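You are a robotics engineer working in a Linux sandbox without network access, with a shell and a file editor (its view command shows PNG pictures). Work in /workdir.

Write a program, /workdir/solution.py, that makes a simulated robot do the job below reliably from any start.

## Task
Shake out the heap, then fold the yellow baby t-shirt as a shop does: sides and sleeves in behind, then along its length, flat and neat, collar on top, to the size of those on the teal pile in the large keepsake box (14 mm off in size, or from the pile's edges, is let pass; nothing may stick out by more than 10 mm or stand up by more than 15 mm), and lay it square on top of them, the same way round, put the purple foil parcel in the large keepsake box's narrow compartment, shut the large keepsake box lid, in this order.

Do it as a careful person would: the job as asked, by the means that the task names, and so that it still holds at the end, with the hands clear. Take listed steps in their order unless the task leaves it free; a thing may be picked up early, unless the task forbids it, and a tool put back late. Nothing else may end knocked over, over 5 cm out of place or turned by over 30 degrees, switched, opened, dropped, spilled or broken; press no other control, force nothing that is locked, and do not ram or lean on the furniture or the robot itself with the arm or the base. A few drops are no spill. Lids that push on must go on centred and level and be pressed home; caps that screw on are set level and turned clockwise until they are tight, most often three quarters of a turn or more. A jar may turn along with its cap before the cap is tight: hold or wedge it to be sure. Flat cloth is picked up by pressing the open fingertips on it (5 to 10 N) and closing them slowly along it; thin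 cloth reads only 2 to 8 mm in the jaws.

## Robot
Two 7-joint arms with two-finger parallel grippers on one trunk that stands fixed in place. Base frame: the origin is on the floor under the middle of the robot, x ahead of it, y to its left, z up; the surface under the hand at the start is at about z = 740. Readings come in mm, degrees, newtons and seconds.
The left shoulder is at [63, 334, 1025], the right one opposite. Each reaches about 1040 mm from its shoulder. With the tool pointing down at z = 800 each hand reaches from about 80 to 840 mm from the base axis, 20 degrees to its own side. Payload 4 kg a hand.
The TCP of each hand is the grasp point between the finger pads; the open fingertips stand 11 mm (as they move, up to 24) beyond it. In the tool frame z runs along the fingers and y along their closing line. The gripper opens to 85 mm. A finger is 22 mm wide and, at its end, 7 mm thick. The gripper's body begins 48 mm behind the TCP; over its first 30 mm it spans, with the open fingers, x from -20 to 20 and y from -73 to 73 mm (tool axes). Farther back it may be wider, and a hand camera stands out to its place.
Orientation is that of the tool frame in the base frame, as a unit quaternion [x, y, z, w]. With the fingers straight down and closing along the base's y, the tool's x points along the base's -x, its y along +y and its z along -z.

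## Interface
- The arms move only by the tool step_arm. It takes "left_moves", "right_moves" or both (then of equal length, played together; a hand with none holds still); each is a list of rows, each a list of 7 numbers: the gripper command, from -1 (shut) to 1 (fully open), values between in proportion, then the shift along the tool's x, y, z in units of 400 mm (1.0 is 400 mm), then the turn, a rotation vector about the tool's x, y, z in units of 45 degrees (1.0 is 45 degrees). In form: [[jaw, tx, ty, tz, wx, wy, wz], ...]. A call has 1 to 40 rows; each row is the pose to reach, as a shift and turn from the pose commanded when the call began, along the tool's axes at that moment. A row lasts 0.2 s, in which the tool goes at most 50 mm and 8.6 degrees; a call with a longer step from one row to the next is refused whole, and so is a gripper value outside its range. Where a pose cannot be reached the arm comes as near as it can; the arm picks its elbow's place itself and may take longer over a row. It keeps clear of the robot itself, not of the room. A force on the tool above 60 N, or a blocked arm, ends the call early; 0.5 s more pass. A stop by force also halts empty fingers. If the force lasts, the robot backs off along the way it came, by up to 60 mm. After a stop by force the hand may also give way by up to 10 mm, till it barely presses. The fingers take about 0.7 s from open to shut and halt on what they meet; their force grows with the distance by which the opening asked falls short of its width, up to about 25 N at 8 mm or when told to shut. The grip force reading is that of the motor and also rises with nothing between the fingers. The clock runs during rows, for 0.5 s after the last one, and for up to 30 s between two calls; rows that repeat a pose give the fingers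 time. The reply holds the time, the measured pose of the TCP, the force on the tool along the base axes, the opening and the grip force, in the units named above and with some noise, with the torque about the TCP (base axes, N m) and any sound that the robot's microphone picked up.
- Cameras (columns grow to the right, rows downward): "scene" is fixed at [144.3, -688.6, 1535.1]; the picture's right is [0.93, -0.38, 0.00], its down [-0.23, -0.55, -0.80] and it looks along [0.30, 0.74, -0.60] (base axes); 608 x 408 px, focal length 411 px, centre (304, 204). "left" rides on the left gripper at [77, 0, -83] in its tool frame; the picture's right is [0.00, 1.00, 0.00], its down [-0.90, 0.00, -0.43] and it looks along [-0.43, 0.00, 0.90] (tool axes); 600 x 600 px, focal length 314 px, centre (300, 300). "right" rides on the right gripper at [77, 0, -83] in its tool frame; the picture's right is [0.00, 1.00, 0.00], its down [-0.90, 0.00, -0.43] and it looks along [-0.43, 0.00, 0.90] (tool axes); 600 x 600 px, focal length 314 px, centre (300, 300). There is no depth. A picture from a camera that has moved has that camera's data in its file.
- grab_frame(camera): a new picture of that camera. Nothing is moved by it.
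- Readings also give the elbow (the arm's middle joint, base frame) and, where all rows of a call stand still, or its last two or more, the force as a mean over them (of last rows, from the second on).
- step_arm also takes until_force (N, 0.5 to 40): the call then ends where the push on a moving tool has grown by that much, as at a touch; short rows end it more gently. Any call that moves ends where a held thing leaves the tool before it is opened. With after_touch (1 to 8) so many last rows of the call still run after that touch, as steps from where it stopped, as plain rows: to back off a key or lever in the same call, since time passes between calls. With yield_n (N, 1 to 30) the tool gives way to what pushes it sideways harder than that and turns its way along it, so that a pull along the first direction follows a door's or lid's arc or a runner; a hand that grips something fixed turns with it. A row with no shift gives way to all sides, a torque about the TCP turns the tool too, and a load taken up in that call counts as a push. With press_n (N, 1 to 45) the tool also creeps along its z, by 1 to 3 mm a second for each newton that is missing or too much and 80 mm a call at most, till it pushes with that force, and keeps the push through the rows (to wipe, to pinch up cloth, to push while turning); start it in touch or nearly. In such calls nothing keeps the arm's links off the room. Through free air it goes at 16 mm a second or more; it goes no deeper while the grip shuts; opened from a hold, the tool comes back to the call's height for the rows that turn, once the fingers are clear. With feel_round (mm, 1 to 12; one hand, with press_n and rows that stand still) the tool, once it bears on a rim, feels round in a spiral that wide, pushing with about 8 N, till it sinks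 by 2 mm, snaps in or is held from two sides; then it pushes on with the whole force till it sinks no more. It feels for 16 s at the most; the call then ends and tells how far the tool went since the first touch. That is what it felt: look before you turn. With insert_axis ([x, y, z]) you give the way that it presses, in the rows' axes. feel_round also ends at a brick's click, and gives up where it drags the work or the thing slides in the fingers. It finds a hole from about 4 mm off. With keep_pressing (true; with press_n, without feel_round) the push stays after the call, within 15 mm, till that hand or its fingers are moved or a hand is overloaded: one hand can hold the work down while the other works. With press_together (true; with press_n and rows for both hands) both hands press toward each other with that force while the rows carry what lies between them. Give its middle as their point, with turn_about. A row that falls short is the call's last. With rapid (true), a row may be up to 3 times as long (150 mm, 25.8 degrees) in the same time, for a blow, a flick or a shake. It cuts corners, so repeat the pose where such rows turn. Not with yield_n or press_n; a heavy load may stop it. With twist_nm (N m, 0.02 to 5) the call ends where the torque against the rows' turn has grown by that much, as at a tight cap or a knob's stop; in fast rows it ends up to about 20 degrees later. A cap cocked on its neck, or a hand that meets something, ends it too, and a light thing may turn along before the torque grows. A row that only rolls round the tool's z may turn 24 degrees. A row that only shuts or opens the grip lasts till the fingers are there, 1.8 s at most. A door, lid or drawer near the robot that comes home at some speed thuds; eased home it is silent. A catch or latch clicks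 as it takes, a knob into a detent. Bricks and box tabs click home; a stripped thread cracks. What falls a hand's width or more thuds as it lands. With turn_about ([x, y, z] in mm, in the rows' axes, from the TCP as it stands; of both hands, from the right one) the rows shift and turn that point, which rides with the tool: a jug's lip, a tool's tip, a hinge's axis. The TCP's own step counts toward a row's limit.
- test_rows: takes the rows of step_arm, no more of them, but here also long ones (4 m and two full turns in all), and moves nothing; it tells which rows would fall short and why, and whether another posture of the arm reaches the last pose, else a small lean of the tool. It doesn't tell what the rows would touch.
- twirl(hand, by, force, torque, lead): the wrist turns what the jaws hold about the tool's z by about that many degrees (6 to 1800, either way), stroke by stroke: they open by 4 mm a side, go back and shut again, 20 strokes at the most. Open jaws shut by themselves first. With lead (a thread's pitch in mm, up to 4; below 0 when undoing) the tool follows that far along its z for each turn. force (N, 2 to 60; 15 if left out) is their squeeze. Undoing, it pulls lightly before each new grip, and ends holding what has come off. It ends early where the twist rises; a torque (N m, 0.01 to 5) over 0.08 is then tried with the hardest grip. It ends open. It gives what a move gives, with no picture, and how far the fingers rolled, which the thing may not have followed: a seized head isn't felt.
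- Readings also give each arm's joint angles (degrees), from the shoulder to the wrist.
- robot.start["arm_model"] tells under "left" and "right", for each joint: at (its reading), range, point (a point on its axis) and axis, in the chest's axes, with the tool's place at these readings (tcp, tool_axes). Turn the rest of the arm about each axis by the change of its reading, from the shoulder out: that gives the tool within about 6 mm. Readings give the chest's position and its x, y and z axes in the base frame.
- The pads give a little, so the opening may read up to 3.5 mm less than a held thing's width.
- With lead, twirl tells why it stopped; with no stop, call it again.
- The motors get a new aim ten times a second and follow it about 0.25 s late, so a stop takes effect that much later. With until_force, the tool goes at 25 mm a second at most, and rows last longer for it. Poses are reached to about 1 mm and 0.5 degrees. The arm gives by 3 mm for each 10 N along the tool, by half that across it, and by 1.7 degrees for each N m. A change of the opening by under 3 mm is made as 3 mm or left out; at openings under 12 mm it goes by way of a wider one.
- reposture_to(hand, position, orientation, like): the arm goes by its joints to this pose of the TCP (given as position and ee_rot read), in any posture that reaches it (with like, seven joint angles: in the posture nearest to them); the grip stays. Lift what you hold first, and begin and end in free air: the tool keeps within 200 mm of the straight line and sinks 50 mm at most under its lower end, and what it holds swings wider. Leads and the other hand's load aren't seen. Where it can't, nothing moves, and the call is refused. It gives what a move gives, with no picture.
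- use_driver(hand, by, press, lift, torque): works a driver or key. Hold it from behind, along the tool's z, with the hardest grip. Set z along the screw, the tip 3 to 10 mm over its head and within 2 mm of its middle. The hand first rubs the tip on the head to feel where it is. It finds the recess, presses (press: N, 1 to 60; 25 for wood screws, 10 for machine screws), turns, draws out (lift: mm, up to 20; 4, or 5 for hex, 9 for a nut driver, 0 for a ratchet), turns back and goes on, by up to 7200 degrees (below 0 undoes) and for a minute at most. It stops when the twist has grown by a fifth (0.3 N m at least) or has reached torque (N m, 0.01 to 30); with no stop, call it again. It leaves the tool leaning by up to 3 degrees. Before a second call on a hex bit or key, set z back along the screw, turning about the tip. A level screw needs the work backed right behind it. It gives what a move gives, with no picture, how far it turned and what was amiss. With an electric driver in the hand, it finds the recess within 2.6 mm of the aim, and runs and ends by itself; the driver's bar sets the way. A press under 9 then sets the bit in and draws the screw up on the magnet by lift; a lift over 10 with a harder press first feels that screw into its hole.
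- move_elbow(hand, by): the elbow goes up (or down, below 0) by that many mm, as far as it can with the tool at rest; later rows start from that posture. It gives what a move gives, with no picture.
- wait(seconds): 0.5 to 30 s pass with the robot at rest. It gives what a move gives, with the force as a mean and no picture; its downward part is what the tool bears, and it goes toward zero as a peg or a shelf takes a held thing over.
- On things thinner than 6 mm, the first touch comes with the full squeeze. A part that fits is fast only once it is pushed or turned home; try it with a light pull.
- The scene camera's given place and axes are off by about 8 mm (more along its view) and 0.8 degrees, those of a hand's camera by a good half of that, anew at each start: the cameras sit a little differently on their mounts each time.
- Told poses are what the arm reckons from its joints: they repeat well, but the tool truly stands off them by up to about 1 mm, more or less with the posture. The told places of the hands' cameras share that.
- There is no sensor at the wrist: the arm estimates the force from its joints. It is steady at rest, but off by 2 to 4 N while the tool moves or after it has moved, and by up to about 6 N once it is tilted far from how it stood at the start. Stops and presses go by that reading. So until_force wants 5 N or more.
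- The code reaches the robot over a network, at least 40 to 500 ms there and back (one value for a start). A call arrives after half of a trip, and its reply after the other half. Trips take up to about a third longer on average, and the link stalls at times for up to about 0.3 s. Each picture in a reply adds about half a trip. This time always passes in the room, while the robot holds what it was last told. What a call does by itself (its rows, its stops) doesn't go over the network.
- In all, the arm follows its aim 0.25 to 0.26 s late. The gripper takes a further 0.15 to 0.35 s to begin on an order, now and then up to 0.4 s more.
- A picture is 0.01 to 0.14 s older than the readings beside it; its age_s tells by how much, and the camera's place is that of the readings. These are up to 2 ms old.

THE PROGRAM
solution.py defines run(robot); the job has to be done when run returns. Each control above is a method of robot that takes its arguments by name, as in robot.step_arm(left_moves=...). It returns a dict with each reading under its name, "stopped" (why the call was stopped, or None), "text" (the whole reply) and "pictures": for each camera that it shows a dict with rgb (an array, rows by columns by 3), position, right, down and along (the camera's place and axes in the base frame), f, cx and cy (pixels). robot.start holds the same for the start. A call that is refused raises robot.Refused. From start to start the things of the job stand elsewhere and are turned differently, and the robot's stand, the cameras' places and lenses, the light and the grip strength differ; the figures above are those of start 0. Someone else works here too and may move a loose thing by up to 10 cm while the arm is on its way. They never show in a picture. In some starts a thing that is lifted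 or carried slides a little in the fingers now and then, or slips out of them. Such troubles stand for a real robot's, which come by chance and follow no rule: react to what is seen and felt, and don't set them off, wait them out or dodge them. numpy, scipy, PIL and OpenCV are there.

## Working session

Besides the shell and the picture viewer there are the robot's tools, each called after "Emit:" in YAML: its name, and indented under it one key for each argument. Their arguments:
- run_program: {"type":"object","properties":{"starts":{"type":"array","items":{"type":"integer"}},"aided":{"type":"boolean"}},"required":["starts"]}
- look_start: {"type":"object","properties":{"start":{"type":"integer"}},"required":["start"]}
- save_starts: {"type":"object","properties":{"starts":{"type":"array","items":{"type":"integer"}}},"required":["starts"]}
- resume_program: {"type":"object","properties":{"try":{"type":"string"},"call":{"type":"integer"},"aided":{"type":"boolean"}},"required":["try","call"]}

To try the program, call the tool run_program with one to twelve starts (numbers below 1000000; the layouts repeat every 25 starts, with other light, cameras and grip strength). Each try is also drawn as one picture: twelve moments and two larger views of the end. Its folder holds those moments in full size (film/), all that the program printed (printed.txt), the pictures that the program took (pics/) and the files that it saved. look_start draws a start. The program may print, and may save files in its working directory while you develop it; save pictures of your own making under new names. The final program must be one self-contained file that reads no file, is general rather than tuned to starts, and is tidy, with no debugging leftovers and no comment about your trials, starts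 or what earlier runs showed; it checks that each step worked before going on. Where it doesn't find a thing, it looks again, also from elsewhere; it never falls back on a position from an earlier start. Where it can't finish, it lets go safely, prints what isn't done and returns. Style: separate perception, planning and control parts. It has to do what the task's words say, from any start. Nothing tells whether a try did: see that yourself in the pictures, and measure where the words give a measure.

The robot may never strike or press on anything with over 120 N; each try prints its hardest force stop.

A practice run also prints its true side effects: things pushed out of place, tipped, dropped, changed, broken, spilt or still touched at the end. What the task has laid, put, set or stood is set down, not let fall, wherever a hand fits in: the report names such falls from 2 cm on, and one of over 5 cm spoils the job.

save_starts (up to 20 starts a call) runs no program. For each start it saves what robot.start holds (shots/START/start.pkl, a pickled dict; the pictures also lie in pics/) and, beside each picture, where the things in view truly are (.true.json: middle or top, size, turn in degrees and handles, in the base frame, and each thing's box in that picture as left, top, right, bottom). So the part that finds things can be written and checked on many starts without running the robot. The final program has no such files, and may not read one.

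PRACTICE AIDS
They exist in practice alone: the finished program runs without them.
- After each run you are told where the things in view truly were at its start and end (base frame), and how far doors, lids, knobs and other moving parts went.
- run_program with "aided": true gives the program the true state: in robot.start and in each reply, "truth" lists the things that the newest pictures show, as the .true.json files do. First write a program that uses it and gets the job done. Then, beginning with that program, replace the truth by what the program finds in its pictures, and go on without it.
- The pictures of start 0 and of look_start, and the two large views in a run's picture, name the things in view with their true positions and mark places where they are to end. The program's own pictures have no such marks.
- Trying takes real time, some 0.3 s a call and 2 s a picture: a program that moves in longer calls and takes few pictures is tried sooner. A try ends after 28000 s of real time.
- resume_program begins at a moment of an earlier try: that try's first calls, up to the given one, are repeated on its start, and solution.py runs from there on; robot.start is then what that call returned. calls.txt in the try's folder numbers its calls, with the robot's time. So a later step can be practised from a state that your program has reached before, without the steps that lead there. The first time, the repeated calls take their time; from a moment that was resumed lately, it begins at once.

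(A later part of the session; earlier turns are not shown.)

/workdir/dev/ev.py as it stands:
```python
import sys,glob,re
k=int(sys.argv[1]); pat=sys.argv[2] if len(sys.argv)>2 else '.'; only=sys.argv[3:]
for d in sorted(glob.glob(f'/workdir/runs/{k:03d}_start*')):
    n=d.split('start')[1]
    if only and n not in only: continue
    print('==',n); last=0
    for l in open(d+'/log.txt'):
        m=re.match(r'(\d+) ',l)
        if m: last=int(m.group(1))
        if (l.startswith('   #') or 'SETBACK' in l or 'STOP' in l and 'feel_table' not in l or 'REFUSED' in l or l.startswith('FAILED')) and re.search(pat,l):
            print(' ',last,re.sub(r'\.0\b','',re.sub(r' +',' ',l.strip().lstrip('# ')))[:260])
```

```bash
cd /workdir; cat src/p1_see.py | head -c 29900
```

```text
# ======================================================================================
# Perception
# ======================================================================================

class Picture:
    """A picture with its camera; `mount` corrects the camera's told place and axes."""

    def __init__(self, raw, mount=np.zeros(6)):
        self.raw = raw
        axes = np.array([raw['right'], raw['down'], raw['along']], float).T
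        self.place = np.asarray(raw['position'], float) + axes @ mount[:3]
        self.axes = axes @ Rotation.from_rotvec(mount[3:], degrees=True).as_matrix()
        self.focal = raw['f']
        self.centre = np.array([raw['cx'], raw['cy']]) - .5

    @property
    def rgb(self):
        return np.asarray(self.raw['rgb'], np.float32)[..., :3]

    def project(self, points):
        p = (np.asarray(points, float) - self.place) @ self.axes
        return self.centre + self.focal * p[..., :2] / np.maximum(p[..., 2:], 1e-3)

    def rays(self, pixels):
        p = (np.asarray(pixels, float) - self.centre) / self.focal
        return unit(np.concatenate([p, np.ones_like(p[..., :1])], -1) @ self.axes.T)

    def on_plane(self, pixels, height):
        rays = self.rays(pixels)
        return self.place + rays * (height - self.place[2]) / rays[..., 2:]

    def sample(self, image, points):
        """The values of an image at a table of points; 0 outside the picture."""
        pixels = self.project(points).astype(np.float32)
        return cv2.remap(image.astype(np.float32), pixels[..., 0], pixels[..., 1], cv2.INTER_LINEAR)

    def log_channels(self):
        return np.log(cv2.GaussianBlur(self.rgb, (0, 0), .8) + 4.).transpose(2, 0, 1)

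    def colour(self, name):
        """Mask of one of the scene's colours, from ratios that hold in light and shade."""
        r, g, b = self.log_channels()
        red, warm, lit = r - g, g - b, np.maximum(r, g) > np.log(36.)
        if name == 'purple':
            return (red > .3) & (warm < -.45) & (b > np.log(24.))
        return lit & {'yellow': (red > -.1) & (warm > .42) & (warm - red > .3),
                      'rich yellow': (red > -.1) & (red < .45) & (warm - red > .5),
                      'glare': (g > np.log(232.)) & (warm > .2) & (abs(red) < .1),
                      'print': (red > .55) & (warm > .15),
                      'teal': (red < -.34) & (warm > -.15) & (warm < .3),
                      'table': (red > -.36) & (red < -.06) & (warm > .05) & (warm < .42),
                      'sheet': (abs(red) < .12) & (abs(warm) < .2) & (g > np.log(95.)),
                      'wood': (red + warm > .26) & (red > .02) & (warm > .05)}[name]

    def unobstructed(self):
        """The part of a hand camera's picture that its open fingers leave free."""
        mask = np.zeros(self.rgb.shape[:2], bool)
        mask[2:int(self.centre[1] + .14 * self.focal), 2:-2] = True
        return mask


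class Chart:
    """A level, square-meshed map: columns run along the frame's u, rows along its v."""

    def __init__(self, frame, half_u, half_v, step):
        self.frame, self.step, self.corner = frame, step, -np.array([half_u, half_v], float)
        self.u, self.v = np.meshgrid(np.arange(-half_u, half_u, step), np.arange(-half_v, half_v, step))
        self.points = frame.at(self.u, self.v)

    def mask(self, picture, mask):
        return picture.sample(mask, self.points) > .5

    def place(self, cells):
        uv = self.corner + self.step * np.asarray(cells, float)
        return self.frame.at(uv[..., 0], uv[..., 1])


def disc(radius):
    size = 2 * max(1, int(round(radius))) + 1
    return cv2.getStructuringElement(cv2.MORPH_ELLIPSE, (size, size))


def morph(mask, operation, radius):
    return cv2.morphologyEx(mask.astype(np.uint8), operation, disc(radius)) > 0


def outline(mask):
    """The outer contour of a mask's largest patch, or None."""
    found, _ = cv2.findContours(mask.astype(np.uint8), cv2.RETR_EXTERNAL, cv2.CHAIN_APPROX_NONE)
    return max(found, key=cv2.contourArea)[:, 0] if found else None


def largest_patch(mask):
    """The largest patch of a mask, with its holes filled."""
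    patch, contour = np.zeros(mask.shape, np.uint8), outline(mask)
    if contour is not None:
        cv2.fillPoly(patch, [contour], 1)
    return patch > 0


def grain(grey, fine, coarse):
    """A texture with its shading taken out and its contrast evened."""
    band = cv2.GaussianBlur(grey, (0, 0), fine) - cv2.GaussianBlur(grey, (0, 0), coarse)
    return band / np.sqrt(cv2.GaussianBlur(band ** 2, (0, 0), 1.2 * coarse) + 5e-5)


def table_matches(pictures, table):
    """Spots of the table's grain seen in two pictures: rows of (i, j, pixel i, pixel j, weight)."""
    middle = np.mean([p.place for p in pictures], 0)
    chart = Chart(Frame(np.r_[middle[0] + 60., middle[1], table], 0.), 400, 640, 2.)
    half, search = 18, 10
    grains, bare = [], []
    for p in pictures:
        grey = p.sample(np.log(p.rgb.mean(2) + 8.), chart.points)
        grains.append(np.pad(grain(grey, 1.3, 5.), half + search))
        mask = morph(chart.mask(p, (p.colour('table') | p.colour('sheet')) & p.unobstructed()), cv2.MORPH_CLOSE, 2)
        bare.append(cv2.erode(mask.astype(np.uint8), np.ones((49, 49)), borderValue=0) > 0)
    rows = []
    for i, j in combinations(range(len(pictures)), 2):
        for r, c in np.argwhere((bare[i] & bare[j])[::14, ::14]) * 14:
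            window = np.s_[r:r + 2 * (half + search) + 1, c:c + 2 * (half + search) + 1]
            tile = grains[i][window][search:-search, search:-search]
            score = cv2.matchTemplate(grains[j][window], tile, cv2.TM_CCOEFF_NORMED)
            _, peak, _, (x, y) = cv2.minMaxLoc(score)
            if peak < .35 or not (0 < x < 2 * search and 0 < y < 2 * search):
                continue
            n = score[y - 1:y + 2, x - 1:x + 2]
            twist = (n[2, 2] + n[0, 0] - n[0, 2] - n[2, 0]) / 4
            bend = -np.array([[n[1, 2] + n[1, 0] - 2 * peak, twist], [twist, n[2, 1] + n[0, 1] - 2 * peak]])
            sharpness = np.linalg.eigvalsh(bend)[0]
            if sharpness > .01:
                shift = [x - search, y - search] + np.linalg.solve(bend, [n[1, 2] - n[1, 0], n[2, 1] - n[0, 1]]) / 2
                rows.append([i, j, *pictures[i].project(chart.place([c, r])),
                             *pictures[j].project(chart.place([c, r] + shift)), np.sqrt(sharpness / (1.05 - peak))])
    return np.array(rows).reshape(-1, 7)


def calibrate_mount(raws, table):
    """How a hand camera truly sits: the correction that makes its views of the table agree."""
    matches = table_matches([Picture(raw) for raw in raws], table)
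    spread = np.array([4., 4., 6., .45, .45, .45])

    def disagreement(x):
        spots = np.zeros((2, len(matches), 3))
        for k, raw in enumerate(raws):
            picture = Picture(raw, x * spread)
            for end in (0, 1):
                seen = matches[:, end] == k
                spots[end, seen] = picture.on_plane(matches[seen, 2 + 2 * end:4 + 2 * end], table)
        return np.r_[(2. * (spots[0] - spots[1])[:, :2] * matches[:, 6:]).ravel(), .6 * x]

    return least_squares(disagreement, np.zeros(6), loss='soft_l1', f_scale=.7).x * spread


def find_table(pictures, table):
    """The table top's extent: near and far x, right and left y."""
    chart = Chart(Frame(np.array([650., 0., table]), 0.), 550, 1200, 3.)
    green = sum(chart.mask(p, p.colour('table') & p.unobstructed()) for p in pictures) > 0
    green = morph(green, cv2.MORPH_OPEN, 4)
    xs, ys = np.flatnonzero(green.sum(0) > 60), np.flatnonzero(green.sum(1) > 40)
    if not len(xs) or not len(ys):
        return None
    (near, right, _), (far, left, _) = chart.place([[xs[0], ys[0]], [xs[-1], ys[-1]]])
    return near, far, right, left


def box_edges(box):
    """Points just inside and just outside the rim's three free edges and the lid's two sides."""
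    t = np.linspace(-.9, .9, 25)
    rim = [(-BOX_HALF[0] + 0 * t, BOX_HALF[1] * t, 1., 0.)]
    rim += [(BOX_HALF[0] * t, s * BOX_HALF[1] + 0 * t, 0., -s) for s in (1., -1.)]
    return [np.concatenate([box.at(u + du * d, v + dv * d, BOX_HEIGHT) for u, v, du, dv in rim] +
                           [lid_point(box, 70. + 60. * t, s * (BOX_HALF[1] - d)) for s in (1., -1.)])
            for d in (2.5, -2.5)]


def pile_mask(picture, covered):
    """The pile's top: teal, or yellow once it is covered."""
    teal = picture.colour('teal') & picture.unobstructed()
    return teal | shirt_against_wood(picture) if covered else teal


def locate_box(pictures, table, covered=False):
    """The open box, roughly: around the pile, turned so that rim and lid fall on wood."""
    chart = Chart(Frame(np.array([600., 0., table + PILE_HEIGHT]), 0.), 400, 900, 3.)
    patches = [largest_patch(morph(chart.mask(p, pile_mask(p, covered)), cv2.MORPH_OPEN, 2)) for p in pictures]
    best = int(np.argmax([patch.sum() for patch in patches]))
    if patches[best].sum() * chart.step ** 2 < .4 * PILE_SIZE.prod():
        return None
    pile, picture = chart.points[patches[best]].mean(0), pictures[best]
    wood = cv2.GaussianBlur(picture.colour('wood') - .5, (0, 0), 2.) * picture.unobstructed()
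    t = np.linspace(-1., 1., 15)

    def match(box):
        def ring(grow, height):
            a, b = BOX_HALF + grow
            return np.concatenate([box.at(a * t, b, height), box.at(a * t, -b, height), box.at(-a, b * t, height)])
        lid = lid_point(box, np.array([[20.], [70.], [120.]]), 120. * t).reshape(-1, 3)
        beyond = np.concatenate([ring(18., BOX_HEIGHT), ring(18., 0.)]).reshape(2, -1, 3)
        return (picture.sample(wood, np.array([ring(-6., BOX_HEIGHT), lid])).sum()
                - picture.sample(wood, beyond).min(0).sum())

    guesses = [Frame(Frame(pile, yaw).at(du, dv, -PILE_HEIGHT), yaw)
               for yaw, du, dv in product(range(-60, 61, 4), range(-24, 25, 12), range(-56, -7, 12))]
    return max(guesses, key=match)


def refine_box(picture, guesses):
    """The box, finely, from a picture taken over it; None where its edges aren't near any guess."""
    r, _, b = picture.rgb.transpose(2, 0, 1)
    warmth = np.clip((r - b) / (.35 * cv2.GaussianBlur(r, (0, 0), 6.) + 8.), 0., 1.)

    def moved(d, box):
        return Frame(box.at(d[0], d[1]), box.yaw + d[2] / 2.)

    def contrast(d, box, image):
        inside, outside = picture.sample(image, np.array(box_edges(moved(d, box))))
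        return -np.mean(inside - outside)

    soft = cv2.GaussianBlur(warmth, (0, 0), 2.5)
    shifts = product(range(-20, 21, 5), range(-20, 21, 5), range(-12, 13, 4))
    shift, box = min(product(shifts, guesses), key=lambda trial: contrast(*trial, soft))
    for image, reach in ((soft, 3.), (cv2.GaussianBlur(warmth, (0, 0), .8), 1.5)):
        fit = minimize(contrast, shift, (box, image), 'Nelder-Mead',
                       options=dict(initial_simplex=shift + reach * np.eye(4, 3), xatol=.1, fatol=1e-3))
        shift = fit.x
    return moved(shift, box) if fit.fun < -.3 else None


def extent(local):
    """Low and high bounds in u and v of a patch's points, stray ones left out."""
    return np.percentile(local[:, :2], [.3, 99.7], axis=0)


def find_pile(picture, box):
    """The middle of the pile's top, turned as the box."""
    chart = Chart(Frame(box.at(0., 0., PILE_HEIGHT - 6.), box.yaw), *BOX_HALF, 1.)
    patch = largest_patch(morph(chart.mask(picture, picture.colour('teal')), cv2.MORPH_OPEN, 3))
    if patch.sum() < .6 * PILE_SIZE.prod():
        return None
    return Frame(box.at(*extent(box.local(chart.points[patch])).mean(0), PILE_HEIGHT), box.yaw)


def pile_moved(picture, pile, covered=False):
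    """Whether the pile shows well outside the place that it is thought to have."""
    chart = Chart(Frame(pile.at(0., 0., 20. * covered), pile.yaw), 220, 220, 2.)
    patch = largest_patch(morph(chart.mask(picture, pile_mask(picture, covered)), cv2.MORPH_OPEN, 3))
    beyond = (abs(chart.u) > PILE_SIZE[0] / 2 + 18.) | (abs(chart.v) > PILE_SIZE[1] / 2 + 18.)
    return (patch & beyond).sum() * chart.step ** 2 > 1200.


def find_parcel(picture, floor, allowed):
    """The parcel's foot (u along its length), by fitting its silhouette; `allowed` tests places."""
    count, labels, stats, middles = cv2.connectedComponentsWithStats(
        morph(picture.colour('purple'), cv2.MORPH_CLOSE, 2).astype(np.uint8))
    corners = np.array(list(product((-.5, .5), (-.5, .5), (0., 1.)))) * PARCEL_SIZE
    directions = heading(np.arange(0., 360., 10.))[:, :2].T
    fits = []
    for i in range(1, count):
        middle = picture.on_plane(middles[i], floor + PARCEL_SIZE[2] / 2)
        scale = ((middle - picture.place) @ picture.axes[:, 2]) / picture.focal
        if scale < 0 or not allowed(middle) or not 1500 < stats[i, cv2.CC_STAT_AREA] * scale ** 2 < 9000:
            continue
        seen = (outline(labels == i) @ directions).max(0)

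        def gap(p):
            model = picture.project(Frame(np.r_[p[:2], floor], p[2]).at(*corners.T))
            return ((model @ directions).max(0) - seen) * scale + p[3]

        fit = min((least_squares(gap, [*middle[:2], yaw, 0.], loss='soft_l1') for yaw in (0., 60., 120.)),
                  key=lambda f: f.cost)
        fits.append((np.sqrt(np.mean(fit.fun ** 2)) + abs(fit.x[3]) / 3., Frame(np.r_[fit.x[:2], floor], fit.x[2])))
    error, parcel = min(fits, key=lambda f: f[0], default=(np.inf, None))
    return parcel if error < 5. else None


def parcel_in_slot(picture, slot):
    """Whether the parcel lies flat within the narrow compartment."""
    chart = Chart(Frame(slot.at(0., 0., PARCEL_SIZE[2] - 4.), slot.yaw), 160, 80, 1.)
    patch = largest_patch(morph(chart.mask(picture, picture.colour('purple')), cv2.MORPH_CLOSE, 3))
    return (patch.sum() > .7 * PARCEL_SIZE[:2].prod()
            and np.all(abs(extent(slot.local(chart.points[patch]))) < (BOX_HALF[0] - BOX_WALL, SLOT_WIDTH / 2 + 4.)))


def lid_is_shut(picture, box):
    chart = Chart(Frame(box.at(0., 0., BOX_HEIGHT + LID_THICKNESS), box.yaw), *(BOX_HALF - 12.), 3.)
    return chart.mask(picture, pile_mask(picture, True) | picture.colour('purple')).mean() < .02


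def shirt_mask(picture):
    """The yellow shirt, with the print and the washed-out patches that adjoin it."""
    yellow = morph(picture.colour('yellow'), cv2.MORPH_OPEN, 1)
    either = yellow | picture.colour('print') | picture.colour('glare')
    either |= picture.colour('wood') & morph(picture.colour('print'), cv2.MORPH_DILATE, 4)
    _, labels = cv2.connectedComponents(either.astype(np.uint8))
    return np.isin(labels, np.unique(labels[yellow])) & either


def shirt_against_wood(picture):
    """The shirt in or on the box, whose wood is of a weaker or darker yellow."""
    r, g, b = picture.log_channels()
    strength = 2 * g - r - b
    core = largest_patch(morph(picture.colour('yellow') & (strength > .38) & picture.unobstructed(), cv2.MORPH_OPEN, 5))
    if not core.any():
        return core
    cloth = (strength > .62 * np.median(strength[core])) & (g > np.median(g[core]) - 1.) & picture.colour('yellow')
    cloth = morph(cloth | picture.colour('glare'), cv2.MORPH_OPEN, 2)
    return largest_patch(cloth | picture.colour('print') & morph(cloth, cv2.MORPH_CLOSE, 18))


def inside_box(box, points, margin=0.):
    return np.all(abs(box.local(points)[..., :2]) < BOX_HALF + margin, -1)


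def box_silhouette(picture, box):
    """The part of a picture that the box and its open lid take up."""
    mask = np.zeros(picture.rgb.shape[:2], np.uint8)
    t = np.linspace(0., 1., 7)
    u, v, h = np.meshgrid(BOX_HALF[0] * (2 * t - 1), BOX_HALF[1] * (2 * t - 1), [0., BOX_HEIGHT])
    for points in (box.at(u, v, h).reshape(-1, 3), lid_point(box, LID_LENGTH * t[:, None], v[:, 0, 0]).reshape(-1, 3)):
        points = points[unit(points - picture.place) @ picture.axes[:, 2] > .2]
        if len(points) > 2:
            cv2.fillConvexPoly(mask, cv2.convexHull(picture.project(points).astype(np.int32)), 1)
    return morph(mask, cv2.MORPH_DILATE, 2)


def locate_shirt(pictures, table, bounds, box):
    """Roughly where the shirt lies on the table."""
    near, far, right, left = bounds
    chart = Chart(Frame(np.array([(near + far) / 2, (right + left) / 2, table + 20.]), 0.),
                  (far - near) / 2, (left - right) / 2, 3.)
    patches = [largest_patch(morph(chart.mask(p, shirt_mask(p) & ~box_silhouette(p, box)), cv2.MORPH_OPEN, 4))
               for p in pictures]
    patch = max(patches, key=np.sum)
    return chart.points[patch].mean(0) - 20. * UP if patch.sum() * chart.step ** 2 > 9000 else None


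class Footprint:
    """The shirt's outline on the table: what all the pictures agree to be cloth."""

    def __init__(self, pictures, middle, bounds, box):
        self.pictures = pictures
        self.chart = chart = Chart(Frame(middle + 4. * UP, 0.), 360, 360, 1.)
        agreed, seen = np.ones(chart.u.shape, bool), np.zeros(chart.u.shape, bool)
        printed = np.zeros(chart.u.shape, bool)
        for p in pictures:
            free = p.unobstructed() & ~box_silhouette(p, box)
            view = chart.mask(p, free)
            agreed &= chart.mask(p, shirt_mask(p)) | ~view
            seen |= view
            printed |= chart.mask(p, p.colour('print') & free)
        x, y = chart.points[..., 0], chart.points[..., 1]
        on_table = (x > bounds[0] - 25) & (y > bounds[2] - 10) & (y < bounds[3] + 10)
        self.mask = largest_patch(morph(morph(agreed & seen & on_table, cv2.MORPH_CLOSE, 2), cv2.MORPH_OPEN, 2))
        self.area = self.mask.sum()
        if self.area < 6000:
            raise Setback('the shirt is not where it was')
        self.cut_off = (morph(self.mask, cv2.MORPH_DILATE, 4) & ~seen).sum() > 60
        self.print_area = (printed & self.mask).sum()
        self.middle = chart.points[self.mask].mean(0) - 4. * UP
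        self.rim = resample(chart.place(outline(self.mask))) - 4. * UP
        self.depths = distance_transform_edt(self.mask) - distance_transform_edt(~self.mask)

    def depth(self, points):
        """How far inside the outline the points lie; below 0 outside."""
        cells = (self.chart.frame.local(points)[..., :2] - self.chart.corner) / self.chart.step
        return map_coordinates(self.depths, [cells[..., 1], cells[..., 0]], order=1, mode='nearest')

    def covers(self, points):
        return self.depth(points) > 0

    def nearest(self, point):
        return self.rim[length(self.rim - point).argmin()]


def resample(loop):
    """A closed line, smoothed, as points 1 mm apart, running counter-clockwise."""
    loop = np.mean([np.roll(loop, k, 0) for k in range(-2, 3)], 0)
    if np.cross(loop, np.roll(loop, -1, 0))[:, 2].sum() < 0:
        loop = loop[::-1]
    closed = np.vstack([loop, loop[:1]])
    run = np.r_[0., np.cumsum(length(np.diff(closed, axis=0)))]
    return np.stack([np.interp(np.arange(0., run[-1]), run, c) for c in closed.T], 1)


def sharp_corners(rim, arm, least):
    """Indices of the convex corners that turn by at least so many degrees within `arm` mm."""
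    turn = wrap(bearing(np.roll(rim, -arm, 0) - rim) - bearing(rim - np.roll(rim, arm, 0)))
    peak = turn >= np.max([np.roll(turn, k) for k in range(-arm, arm + 1)], 0)
    return np.flatnonzero(peak & (turn > least))


def heap_cuff(footprint):
    """The right-hand one of the two likeliest cuffs of a crumpled shirt.

    A cuff in plain view is a short, straight edge between two sharp corners, far out from the
    middle; the other one is taken to be the point of the outline farthest from it.
    """
    rim = footprint.rim
    reach = length(rim - footprint.middle)
    cuffs = [(reach[i] + reach[j], i if reach[i] > reach[j] else j, (rim[i] + rim[j]) / 2)
             for i, j in permutations(sharp_corners(rim, 10, 50.), 2)
             if 40 < length(rim[i] - rim[j]) < 85 and (j - i) % len(rim) < 1.25 * length(rim[i] - rim[j])]
    _, corner, middle = max(cuffs, key=lambda c: c[0], default=(0., reach.argmax(), rim[reach.argmax()]))
    return min(rim[corner], rim[length(rim - middle).argmax()], key=lambda p: p[1])


def hanging_cloth(picture):
    cloth = picture.colour('yellow') & morph(picture.colour('rich yellow'), cv2.MORPH_DILATE, 6)
    return largest_patch(morph(morph(cloth, cv2.MORPH_CLOSE, 2), cv2.MORPH_OPEN, 4))


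def hanging_tips(pictures, grip):
    """The low ends of a shirt that hangs from `grip`: where dips of its outline meet in all pictures."""
    sightings = []
    for p in pictures:
        cloth = hanging_cloth(p)
        bottom = np.pad((cloth * np.arange(len(cloth))[:, None]).max(0), 1)
        dips = find_peaks(bottom, height=bottom.max() - 60, prominence=5, distance=25)[0]
        columns = np.arange(len(bottom))
        sightings.append([p.rays([columns[(abs(columns - c) < 30) & (bottom > bottom[c] - 12)].mean() - 1., bottom[c]])
                          for c in dips])
    places, meetings = np.array([p.place for p in pictures]), []
    for choice in product(*[range(len(rays)) for rays in sightings]):
        across = np.array([np.eye(3) - np.outer(rays[k], rays[k]) for rays, k in zip(sightings, choice)])
        tip = np.linalg.solve(across.sum(0), np.einsum('nij,nj->i', across, places))
        miss = length(np.einsum('nij,nj->ni', across, tip - places)).max()
        aside, drop = (tip - grip)[:2], grip[2] - tip[2]
        if miss < 16. and length(aside) < 125. and 130. < drop < 450.:
            meetings.append((miss + length(aside - (0., 25.)) / 20. + max(abs(drop - FULL_DROP) - 60., 0.) / 15., tip))
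    tips = []
    for _, tip in sorted(meetings, key=lambda m: m[0]):
        if all(np.any(abs(tip - other)[:2] > (40., 70.)) and abs(tip - other)[2] < 70. for other in tips):
            tips.append(tip)
    return tips[:2]


def find_hem(footprint):
    """The hem as (frame at its middle with u into the shirt, width), or None."""
    rim, best = footprint.rim, (.5, None)
    u, v = np.meshgrid(np.linspace(20., 140., 9), np.linspace(-.42, .42, 11))
    for i, j in permutations(sharp_corners(rim, 16, 32.), 2):
        width = length(rim[j] - rim[i])
        if not 190 < width < 290 or (j - i) % len(rim) > 1.3 * width:
            continue
        hem = Frame((rim[i] + rim[j]) / 2, bearing(rim[j] - rim[i]) + 90.)
        edge = hem.local(np.roll(rim, -i, 0)[:(j - i) % len(rim)])[:, 0]
        beside = max(footprint.covers(hem.at(u[0], s * (width / 2 + 45.))).mean() for s in (1, -1))
        score = (footprint.covers(hem.at(u, v * width)).mean() - beside
                 - abs(width - SHIRT_WIDTH) / 300. - abs(edge).max() / 65.)
        if score > best[0]:
            best = (score, (hem, width))
    return best[1]


class FlatShirt:
    """A spread shirt, in a frame between the collar's tips with u toward the hem.

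    Its flaw is above 1 where a part of it is turned over or rucked up too much for a neat fold.
    """
    TOP = np.array([[12., 0.], [10., 16.], [5., 32.], [1., 45.], [11., 62.], [21., 80.], [31., 98.]])
    FLANK = np.c_[np.linspace(175., 315., 6), np.full(6, SHIRT_WIDTH / 2)]

    def __init__(self, footprint, hem, width):
        self.footprint = footprint
        half = np.vstack([self.TOP, self.FLANK])
        model = np.vstack([half, half * [1, -1]])
        depth = hem.local(footprint.rim)[:, 0].max()
        guess = Frame(hem.at(depth, 0.), wrap(hem.yaw + 180.))

        def moved(d):
            return Frame(guess.at(d[0], d[1]), guess.yaw + d[2] / 4.)

        def gaps(d):
            return footprint.depth(moved(d).at(*model.T))

        fit = least_squares(gaps, np.zeros(3), loss='soft_l1', f_scale=3.,
                            jac=lambda d: np.stack([(gaps(d + e) - gaps(d - e)) / 2 for e in np.eye(3)], 1))
        self.frame = moved(fit.x)
        sleeve = min(abs(extreme(footprint, self.frame, 0., side, (30., 200.))[1]) for side in (1, -1))
        self.flaw = max(np.sort(abs(fit.fun))[-3] / 11., (SHIRT_LENGTH - depth) / 18., (SHIRT_WIDTH - width) / 24.,
                        (SHIRT_SPAN / 2 - sleeve) / 48.)


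def extreme(footprint, frame, du, dv, u_range=(-np.inf, np.inf)):
    """The outline's farthest point in a direction, as (u, v) in the frame."""
    rim = frame.local(footprint.rim)[:, :2]
    rim = rim[(rim[:, 0] > u_range[0]) & (rim[:, 0] < u_range[1])]
    reach = rim @ unit(np.array([du, dv], float))
    return rim[reach > reach.max() - 1.5].mean(0)


def reach_across(footprint, frame, side, u):
    """How far the outline reaches to one side of the frame's u axis, at each u."""
    v = np.arange(0., 220.)
    return np.where(footprint.covers(frame.at(np.asarray(u)[..., None], side * v)), v, 0.).max(-1)


def reach_along(footprint, frame, v):
    """How far the outline reaches along the frame's u axis, in a finger's width about v."""
    u = np.arange(0., 420.)
    return np.where(footprint.covers(frame.at(u, v + np.array([[-8.], [0.], [8.]]))), u, 0.).max(1).mean()


def edge_line(footprint, frame, side, u_range):
    """The outline's edge on one side of the frame's u axis, as (slope, v at u = 0)."""
    rim = frame.local(footprint.rim)
    rim = rim[(rim[:, 0] > u_range[0]) & (rim[:, 0] < u_range[1]) & (side * rim[:, 1] > 0)]
    if len(rim) < 20:
        raise Setback('the shirt has lost its shape')
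    return least_squares(lambda line: np.polyval(line, rim[:, 0]) - rim[:, 1], [0., np.median(rim[:, 1])],
                         loss='soft_l1', f_scale=3.).x


def strip_frame(footprint, frame, u_range=(45., 310.)):
    """The frame along the middle of a shirt whose sides are folded, from the collar's end."""
    slope, offset = np.mean([edge_line(footprint, frame, side, u_range) for side in (1, -1)], 0)
    middle = Frame(frame.at(0., offset), frame.yaw + np.degrees(np.arctan(slope)))
    return Frame(middle.at(np.mean([extreme(footprint, middle, -1., .25 * side)[0] for side in (1, -1)]), 0.), middle.yaw)


def cloth_surface(pictures, masks, frame, half, heights, step=1.5):
    """Points (u, v, height) of the cloth's top, found where its grain agrees in all the pictures."""
    chart = Chart(frame, *half, step)
    layers = [np.dstack([grain(np.log(p.rgb[..., :2].mean(2) + 8.), .7, 3.), mask]) for p, mask in zip(pictures, masks)]
    scores = []
    for height in heights:
        seen = [p.sample(layer, chart.points + height * UP) for p, layer in zip(pictures, layers)]
        match = np.mean([a[..., 0] * b[..., 0] for a, b in combinations(seen, 2)], 0)
        scores.append(np.where(np.min(seen, 0)[..., 1] > .5, cv2.GaussianBlur(match, (0, 0), 5. / step), -1.))
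    best = cv2.medianBlur(np.argmax(scores, 0).astype(np.uint8), 5)
    rough = cv2.morphologyEx(heights[best].astype(np.float32), cv2.MORPH_GRADIENT, disc(2)) > 14.
    sure = morph((np.max(scores, 0) > .25) & ~rough, cv2.MORPH_OPEN, 3)
    return np.c_[chart.u[sure], chart.v[sure], heights[best[sure]]]


def nearest_cloth(pictures, strip, v):
    """The least u at which cloth shows on the table about that v, between hands that have lifted it."""
    u = np.arange(-20., 140., 2.)
    points = strip.at(u, v + np.linspace(-20., 10., 4)[:, None] * np.sign(v), 5.)
    seen = np.max([p.sample(p.colour('yellow'), points).mean(0) for p in pictures], 0) > .45
    return u[seen].min(initial=u[-1])


class Stack:
    """The shirt as it lies in the box, measured in the pile's frame."""
    LIMITS = {'size': 14., 'overhang': 10., 'shortfall': 14., 'sticking out': 10., 'standing up': 15., 'shape': 1.}

    def __init__(self, pictures, pile):
        masks = [shirt_against_wood(p) for p in pictures]
        chart = Chart(Frame(pile.at(0., 0., 15.), pile.yaw), 170, 170, 1.)
        patch = largest_patch(np.all([chart.mask(p, mask) for p, mask in zip(pictures, masks)], 0))
        self.surface = cloth_surface(pictures, masks, pile, (120., 120.), np.arange(-9., 80., 1.5))
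        if patch.sum() < 3000 or len(self.surface) < 300:
            raise Setback('the shirt is not on the pile')
        cells = np.c_[chart.u[patch], chart.v[patch]]
        self.bounds = np.array([cells.min(0), cells.max(0)])
        size = self.bounds[1] - self.bounds[0]
        beyond = self.bounds * [[-1.], [1.]] - PILE_SIZE / 2
        edges = [np.where(patch, -chart.u, -np.inf).max(1), *(np.where(patch, s * chart.v, -np.inf).max(0) for s in (1, -1))]
        printed = chart.mask(pictures[1], pictures[1].colour('print')) & patch
        front_up = printed.sum() > 600 and length(cells[printed[patch]].mean(0) - self.bounds.mean(0) + (32., 0.)) < 30.
        self.top, self.level = np.percentile(self.surface[:, 2], [99.5, 50.])
        self.errors = {'size': abs(size - PILE_SIZE).max(), 'overhang': beyond.max(), 'shortfall': -beyond.min(),
                       'sticking out': max(edge.max() - np.percentile(edge[np.isfinite(edge)], 65.) for edge in edges),
                       'standing up': self.top - min(self.level, SHIRT_THICKNESS),
                       'shape': (1. - patch.sum() / size.prod()) / .2 if front_up else 9.}

    def flaws(self):
        """Each error as a share of what is let pass."""
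        return {name: error / self.LIMITS[name] for name, error in self.errors.items()}

    def bumps(self, above, reach):
        """The places, well apart and within reach of the middle, where the cloth is higher than that."""
        spots, rest = [], self.surface[self.surface[:, 2] > above]
        while len(rest) > 25 and len(spots) < 6:
            peak = rest[rest[:, 2] > rest[:, 2].max() - 2.]
            spot = peak[length(peak - np.median(peak, 0)).argmin(), :2]
            spots.append(np.clip(spot, *reach))
            rest = rest[length(rest[:, :2] - spot) > 32.]
        return spots
```

```bash
cd /workdir/dev; cat tail.py logs.py; ls ../runs | tail -30; cat t50.py t60.py t57.py
```

```text
# ---------------------------------------------------------------- dev only
import os, re, sys, time, pickle, traceback
np.set_printoptions(precision=1, suppress=True, linewidth=250)
START = int(re.search(r'start(\d+)', os.getcwd()).group(1))
REC = []; ALL_TRUTH = []
def log(*a):
    with open('log.txt', 'a') as f: f.write(' '.join(str(x) for x in a) + '\n')
def where():
    f = sys._getframe(); names = []
    while f:
        if isinstance(f.f_locals.get('self'), Job) and f.f_code.co_name[0] != '<': names.append(f.f_code.co_name)
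        f = f.f_back
    return names
class Proxy:
    def __init__(s, r): s.r = r; s.start = r.start; s.Refused = r.Refused; s.n = 0; s.t0 = time.time(); s.job = None; s.t = 0
    def __getattr__(s, name):
        def call(**k):
            s.n += 1; w = where()
            try: r = getattr(s.r, name)(**k)
            except s.Refused as e:
                log(s.n, 'REFUSED', name, w, e); s.n -= 1; raise
            head = '%d [%.0f|%.0f] %s' % (s.n, r.get('t', s.t), time.time() - s.t0, '<'.join(w[:3])); J = s.job
            if name == 'grab_frame':
                T = {t['name']: t for t in r.get('truth', [])}; c = k['camera']; ALL_TRUTH[:] = r.get('truth', [])
                import copy
                REC.append(dict(n=s.n, cam=c, where=w, truth=T, mount=J.hands.mount[c].copy(),
                                state={a: (lambda v: (v.origin, v.yaw) if isinstance(v, Frame) else v)(getattr(J, a)) for a in ('table', 'bounds', 'box', 'pile', 'parcel', 'shirt', 'lane')},
                                pose=dict(J.hands.pose)))
                pickle.dump(REC, open('rec.pkl', 'wb')); log(head, 'PIC', c)
            else:
                s.t = r['t']; out = []
                for h in HANDS:
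                    if h + '_moves' in k or k.get('hand') == h or name == 'wait':
                        R = Rotation.from_quat(r[h + '_ee_rot']).as_matrix(); x = pose_of(np.array(r[h + '_position']) + TIP * R[:, 2], R)
                        e = np.array(r[h + '_elbow']) - J.planner.arms[h].links(x, R)[0]
                        out.append('%s%s F%s w%.1f el%.0f q%s g%.1f' % (h[0], x, np.array(r[h + '_ft_force']), r[h + '_gripper_width'], length(e), np.array(r[h + '_joint angles']).round().astype(int), r[h + '_grip_force']))
                notes = [l for l in r['text'].split('\n') if re.search('reach|sound|short|left the|heard|clear of', l)]
                log(head, name[:4], len(k.get('left_moves', k.get('right_moves', []))), *out, 'STOP ' + str(r['stopped']) if r['stopped'] else '', *['!! ' + l for l in notes])
            return r
        return call
def run(robot):
    P = Proxy(robot); job = P.job = Job(P)
    for step in variant(job):
        try: getattr(job, step)()
        except Exception as e:
            log('FAILED', step, traceback.format_exc()); print('FAILED', step, repr(e)[:100])
            if step == 'survey': return
            try:
                job.hands.set_jaws(HANDS, 60.); job.hands.follow({h: [shifted(job.hands.pose[h], 60 * UP)] for h in HANDS}); job.furnish()
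            except Exception: pass

_old_put = Job.put_down_cloth
def _put(self):
    log('SETBACK', repr(sys.exc_info()[1])[:160], [x.name for x in traceback.extract_tb(sys.exc_info()[2])] if sys.exc_info()[2] else ''); return _old_put(self)
Job.put_down_cloth = _put

def _wrap(owner, name, after):
    old = getattr(owner, name) if isinstance(owner, type) else globals()[name]
    def new(*a, **k):
        try: r = old(*a, **k)
        except Setback as e:
            log('   #', name, 'raised', e); raise
        try: log('   #', name, after(r, *a, **k))
        except Exception as e: log('   # logfail', name, repr(e))
        return r
    if isinstance(owner, type): setattr(owner, name, new)
    else: globals()[name] = new
def _r(x): return np.round(np.asarray(x, float), 1).tolist()
_wrap(Stack, '__init__', lambda r, s, *a: ('bounds', _r(s.bounds), 'top', _r(s.top), 'level', _r(s.level), {k: _r(v) for k, v in s.errors.items()}))
def _flat(r, s, fp, hem, width):
    return 'flaw %.2f width %.0f depth %.0f sleeves' % (s.flaw, width, hem.local(fp.rim)[:, 0].max()), [_r(extreme(fp, s.frame, 0., side, (30., 200.))) for side in (1, -1)], 'area', fp.area
_wrap(FlatShirt, '__init__', _flat)
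_wrap(None, 'find_hem', lambda r, fp: (r and (_r(r[0].origin), _r(r[0].yaw), _r(r[1])), 'area', fp.area, 'print', fp.print_area))
_wrap(None, 'nearest_cloth', lambda r, p, strip, v: (_r(r), _r(v)))
_wrap(None, 'hanging_tips', lambda r, p, grip: [_r(t - grip) for t in r])
_wrap(None, 'plan_last_fold', lambda r, p, strip, pile, hem_u, half: ('cost', _r(r[1]), {h: _r(hem_u[h]) for h in HANDS}, 'half', _r(half), 'strip', _r(strip.origin), _r(strip.yaw), {h: _r(r[0][h][[0, 2, -1], 3:]) for h in HANDS}))
_wrap(None, 'pile_moved', lambda r, *a, **k: r)
_wrap(None, 'parcel_in_slot', lambda r, *a: r)
_wrap(None, 'lid_is_shut', lambda r, *a: r)
_wrap(Job, 'turn_over', lambda r, s, frame, *a: _r(a))
_wrap(Job, 'stroke_in', lambda r, s, frame, *a: _r(a))
_wrap(Job, 'neaten_strip', lambda r, s, *a: ([_r(reach_across(r[1], r[0], side, np.arange(30., 341., 30.))) for side in (1, -1)]))
for _n in ('lay_by_ends', 'lay_by_hem', 'lay_by_shoulders', 'fold_onto_pile', 'take_shirt_back', 'move_parcel', 'fold_side', 'measure_box'):
    _wrap(Job, _n, lambda r, *a, **k: 'done')
_wrap(Job, 'stack_shirt', lambda r, *a: (print('stack', r), r)[1])
def tell(job, label):
    T = REC[-1]['truth']; t = T.get('yellow baby t-shirt'); L = lambda a: job.pile.local(np.array(a)).round().astype(int).tolist()
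    if t: log('   # T', label, 'corners', L(t['corners']), 'own', L(t['own_corners']), 'neck', L(t['neck']), 'top', round(t['top_z'] - job.pile.origin[2]), 'teal', [L(x['centre'])[:2] for x in ALL_TRUTH if x['name'].startswith('folded teal')])
def snap(job, label, cams=('right',)):
    for c in cams: job.hands.look(c)
    tell(job, label)
_old_unpinch = Hands.unpinch
def _unpinch(self, onward):
    job = self.robot.job; snap(job, 'laid', HANDS); _old_unpinch(self, onward); snap(job, 'released')
Hands.unpinch = _unpinch
_old_ms = Job.measure_stack
def _ms(self):
    try: return _old_ms(self)
    finally: tell(self, 'stack')
Job.measure_stack = _ms
020_start3033
021_start3033
022_start3033
023_start4000
023_start4001
023_start4004
023_start4005
023_start4007
023_start4008
023_start4011
023_start4012
023_start4014
023_start4016
023_start4019
023_start4023
024_start4001
025_start4001
026_start4001
027_start4100
027_start4101
027_start4102
027_start4103
027_start4105
027_start4106
027_start4107
027_start4108
027_start4109
027_start4110
027_start4113
027_start4114
from rr import *
k=int(sys.argv[1]); idx=int(sys.argv[2]) if len(sys.argv)>2 else 0
ims=[];labs=[]
for n in starts(k):
    R=Run(n,f'{k:03d}'); rs=R.sel('measure_stack','neaten_stack')
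    if len(rs)<3*(idx+1): continue
    r=rs[3*idx+1]; p=R.pic(r); pile=R.st(r,'pile')
    u,v=np.meshgrid(np.arange(160,-150,-.8),np.arange(150,-150,-.8),indexing='ij')
    px=p.project(pile.at(u,v,15.)).astype(np.float32); im=cv2.remap(p.rgb,px[...,0],px[...,1],cv2.INTER_LINEAR).astype(np.uint8).copy()
    f=lambda u,v:(int((150-v)/.8),int((160-u)/.8))
    cv2.rectangle(im,f(89,81.5),f(-89,-81.5),(0,0,255),1); cv2.putText(im,str(n),(5,20),0,.6,(255,255,255),2)
    ims.append(im)
while len(ims)%4: ims.append(0*ims[0])
cv2.imwrite('/workdir/view/a.png',np.vstack([np.hstack(ims[i:i+4]) for i in range(0,len(ims),4)])[...,::-1])
from rr import *
k=int(sys.argv[1]); what=sys.argv[2]; ims=[];labs=[]
for n in map(int,sys.argv[3:]):
    R=Run(n,f'{k:03d}')
    rs={'lift':R.sel('gather_shoulders')[:2],'last':[r for r in R.sel('fold_onto_pile') if 'gather_shoulders' not in r['where']][:4]}[what]
    for r in rs:
        ims.append(cv2.imread(R.file(r))[120:560,60:540]); labs.append(f"{n} {r['n']} {r['cam']}")
montage(ims,4,'/workdir/view/a.png',.8,labs)
import re,glob,sys
for k in sys.argv[1:]:
  for d in sorted(glob.glob(f'/workdir/runs/{int(k):03d}_start*')):
    out=[]
    for l in open(d+'/log.txt'):
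        m=re.match(r'(\d+) \[\S+\] (\S+) step',l)
        if m and re.search('fold_onto_pile|gather|fold_M|^ ',m.group(2)+' ') or (m and int(k)<23) or (int(k)<23 and re.match(r'\d+ \[\S+\]  step',l)):
            w=re.findall(r' w([\d.]+)',l); f=re.findall(r'F\[[^\]]* (\S+)\]',l)
            if len(w)==2 and max(map(float,w))<15: out.append(('G(%s)'%'/'.join(f) if m and m.group(2).startswith('gather') else '')+'/'.join(w))
    print(d[-13:],' '.join(out))
```

```bash
cd /workdir/dev; python3 t50.py 27; python3 ev.py 27 'hanging_tips|find_hem' 4101 | cut -c1-220 | head -40
```

```text
== 4101
  29 find_hem (None, 'area', np.int64(22671), 'print', np.int64(292))
  38 hanging_tips [[-8.4, 90.3, -301.5]]
  48 find_hem (([444.2, 183.4, 739.8], 9.6, 224.6), 'area', np.int64(59911), 'print', np.int64(1204))
  58 find_hem (None, 'area', np.int64(81774), 'print', np.int64(0))
  73 hanging_tips [[10.5, 66.1, -320]]
  85 find_hem (None, 'area', np.int64(36913), 'print', np.int64(0))
  96 hanging_tips [[-1.9, 69.4, -273.3]]
  106 find_hem (None, 'area', np.int64(36827), 'print', np.int64(0))
  115 hanging_tips [[4.3, -59, -362.4]]
  127 find_hem (None, 'area', np.int64(51086), 'print', np.int64(0))
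  136 hanging_tips [[32.4, 49.7, -364.5]]
  146 find_hem (None, 'area', np.int64(60049), 'print', np.int64(0))
  155 hanging_tips [[4, 32.1, -390.3]]
```

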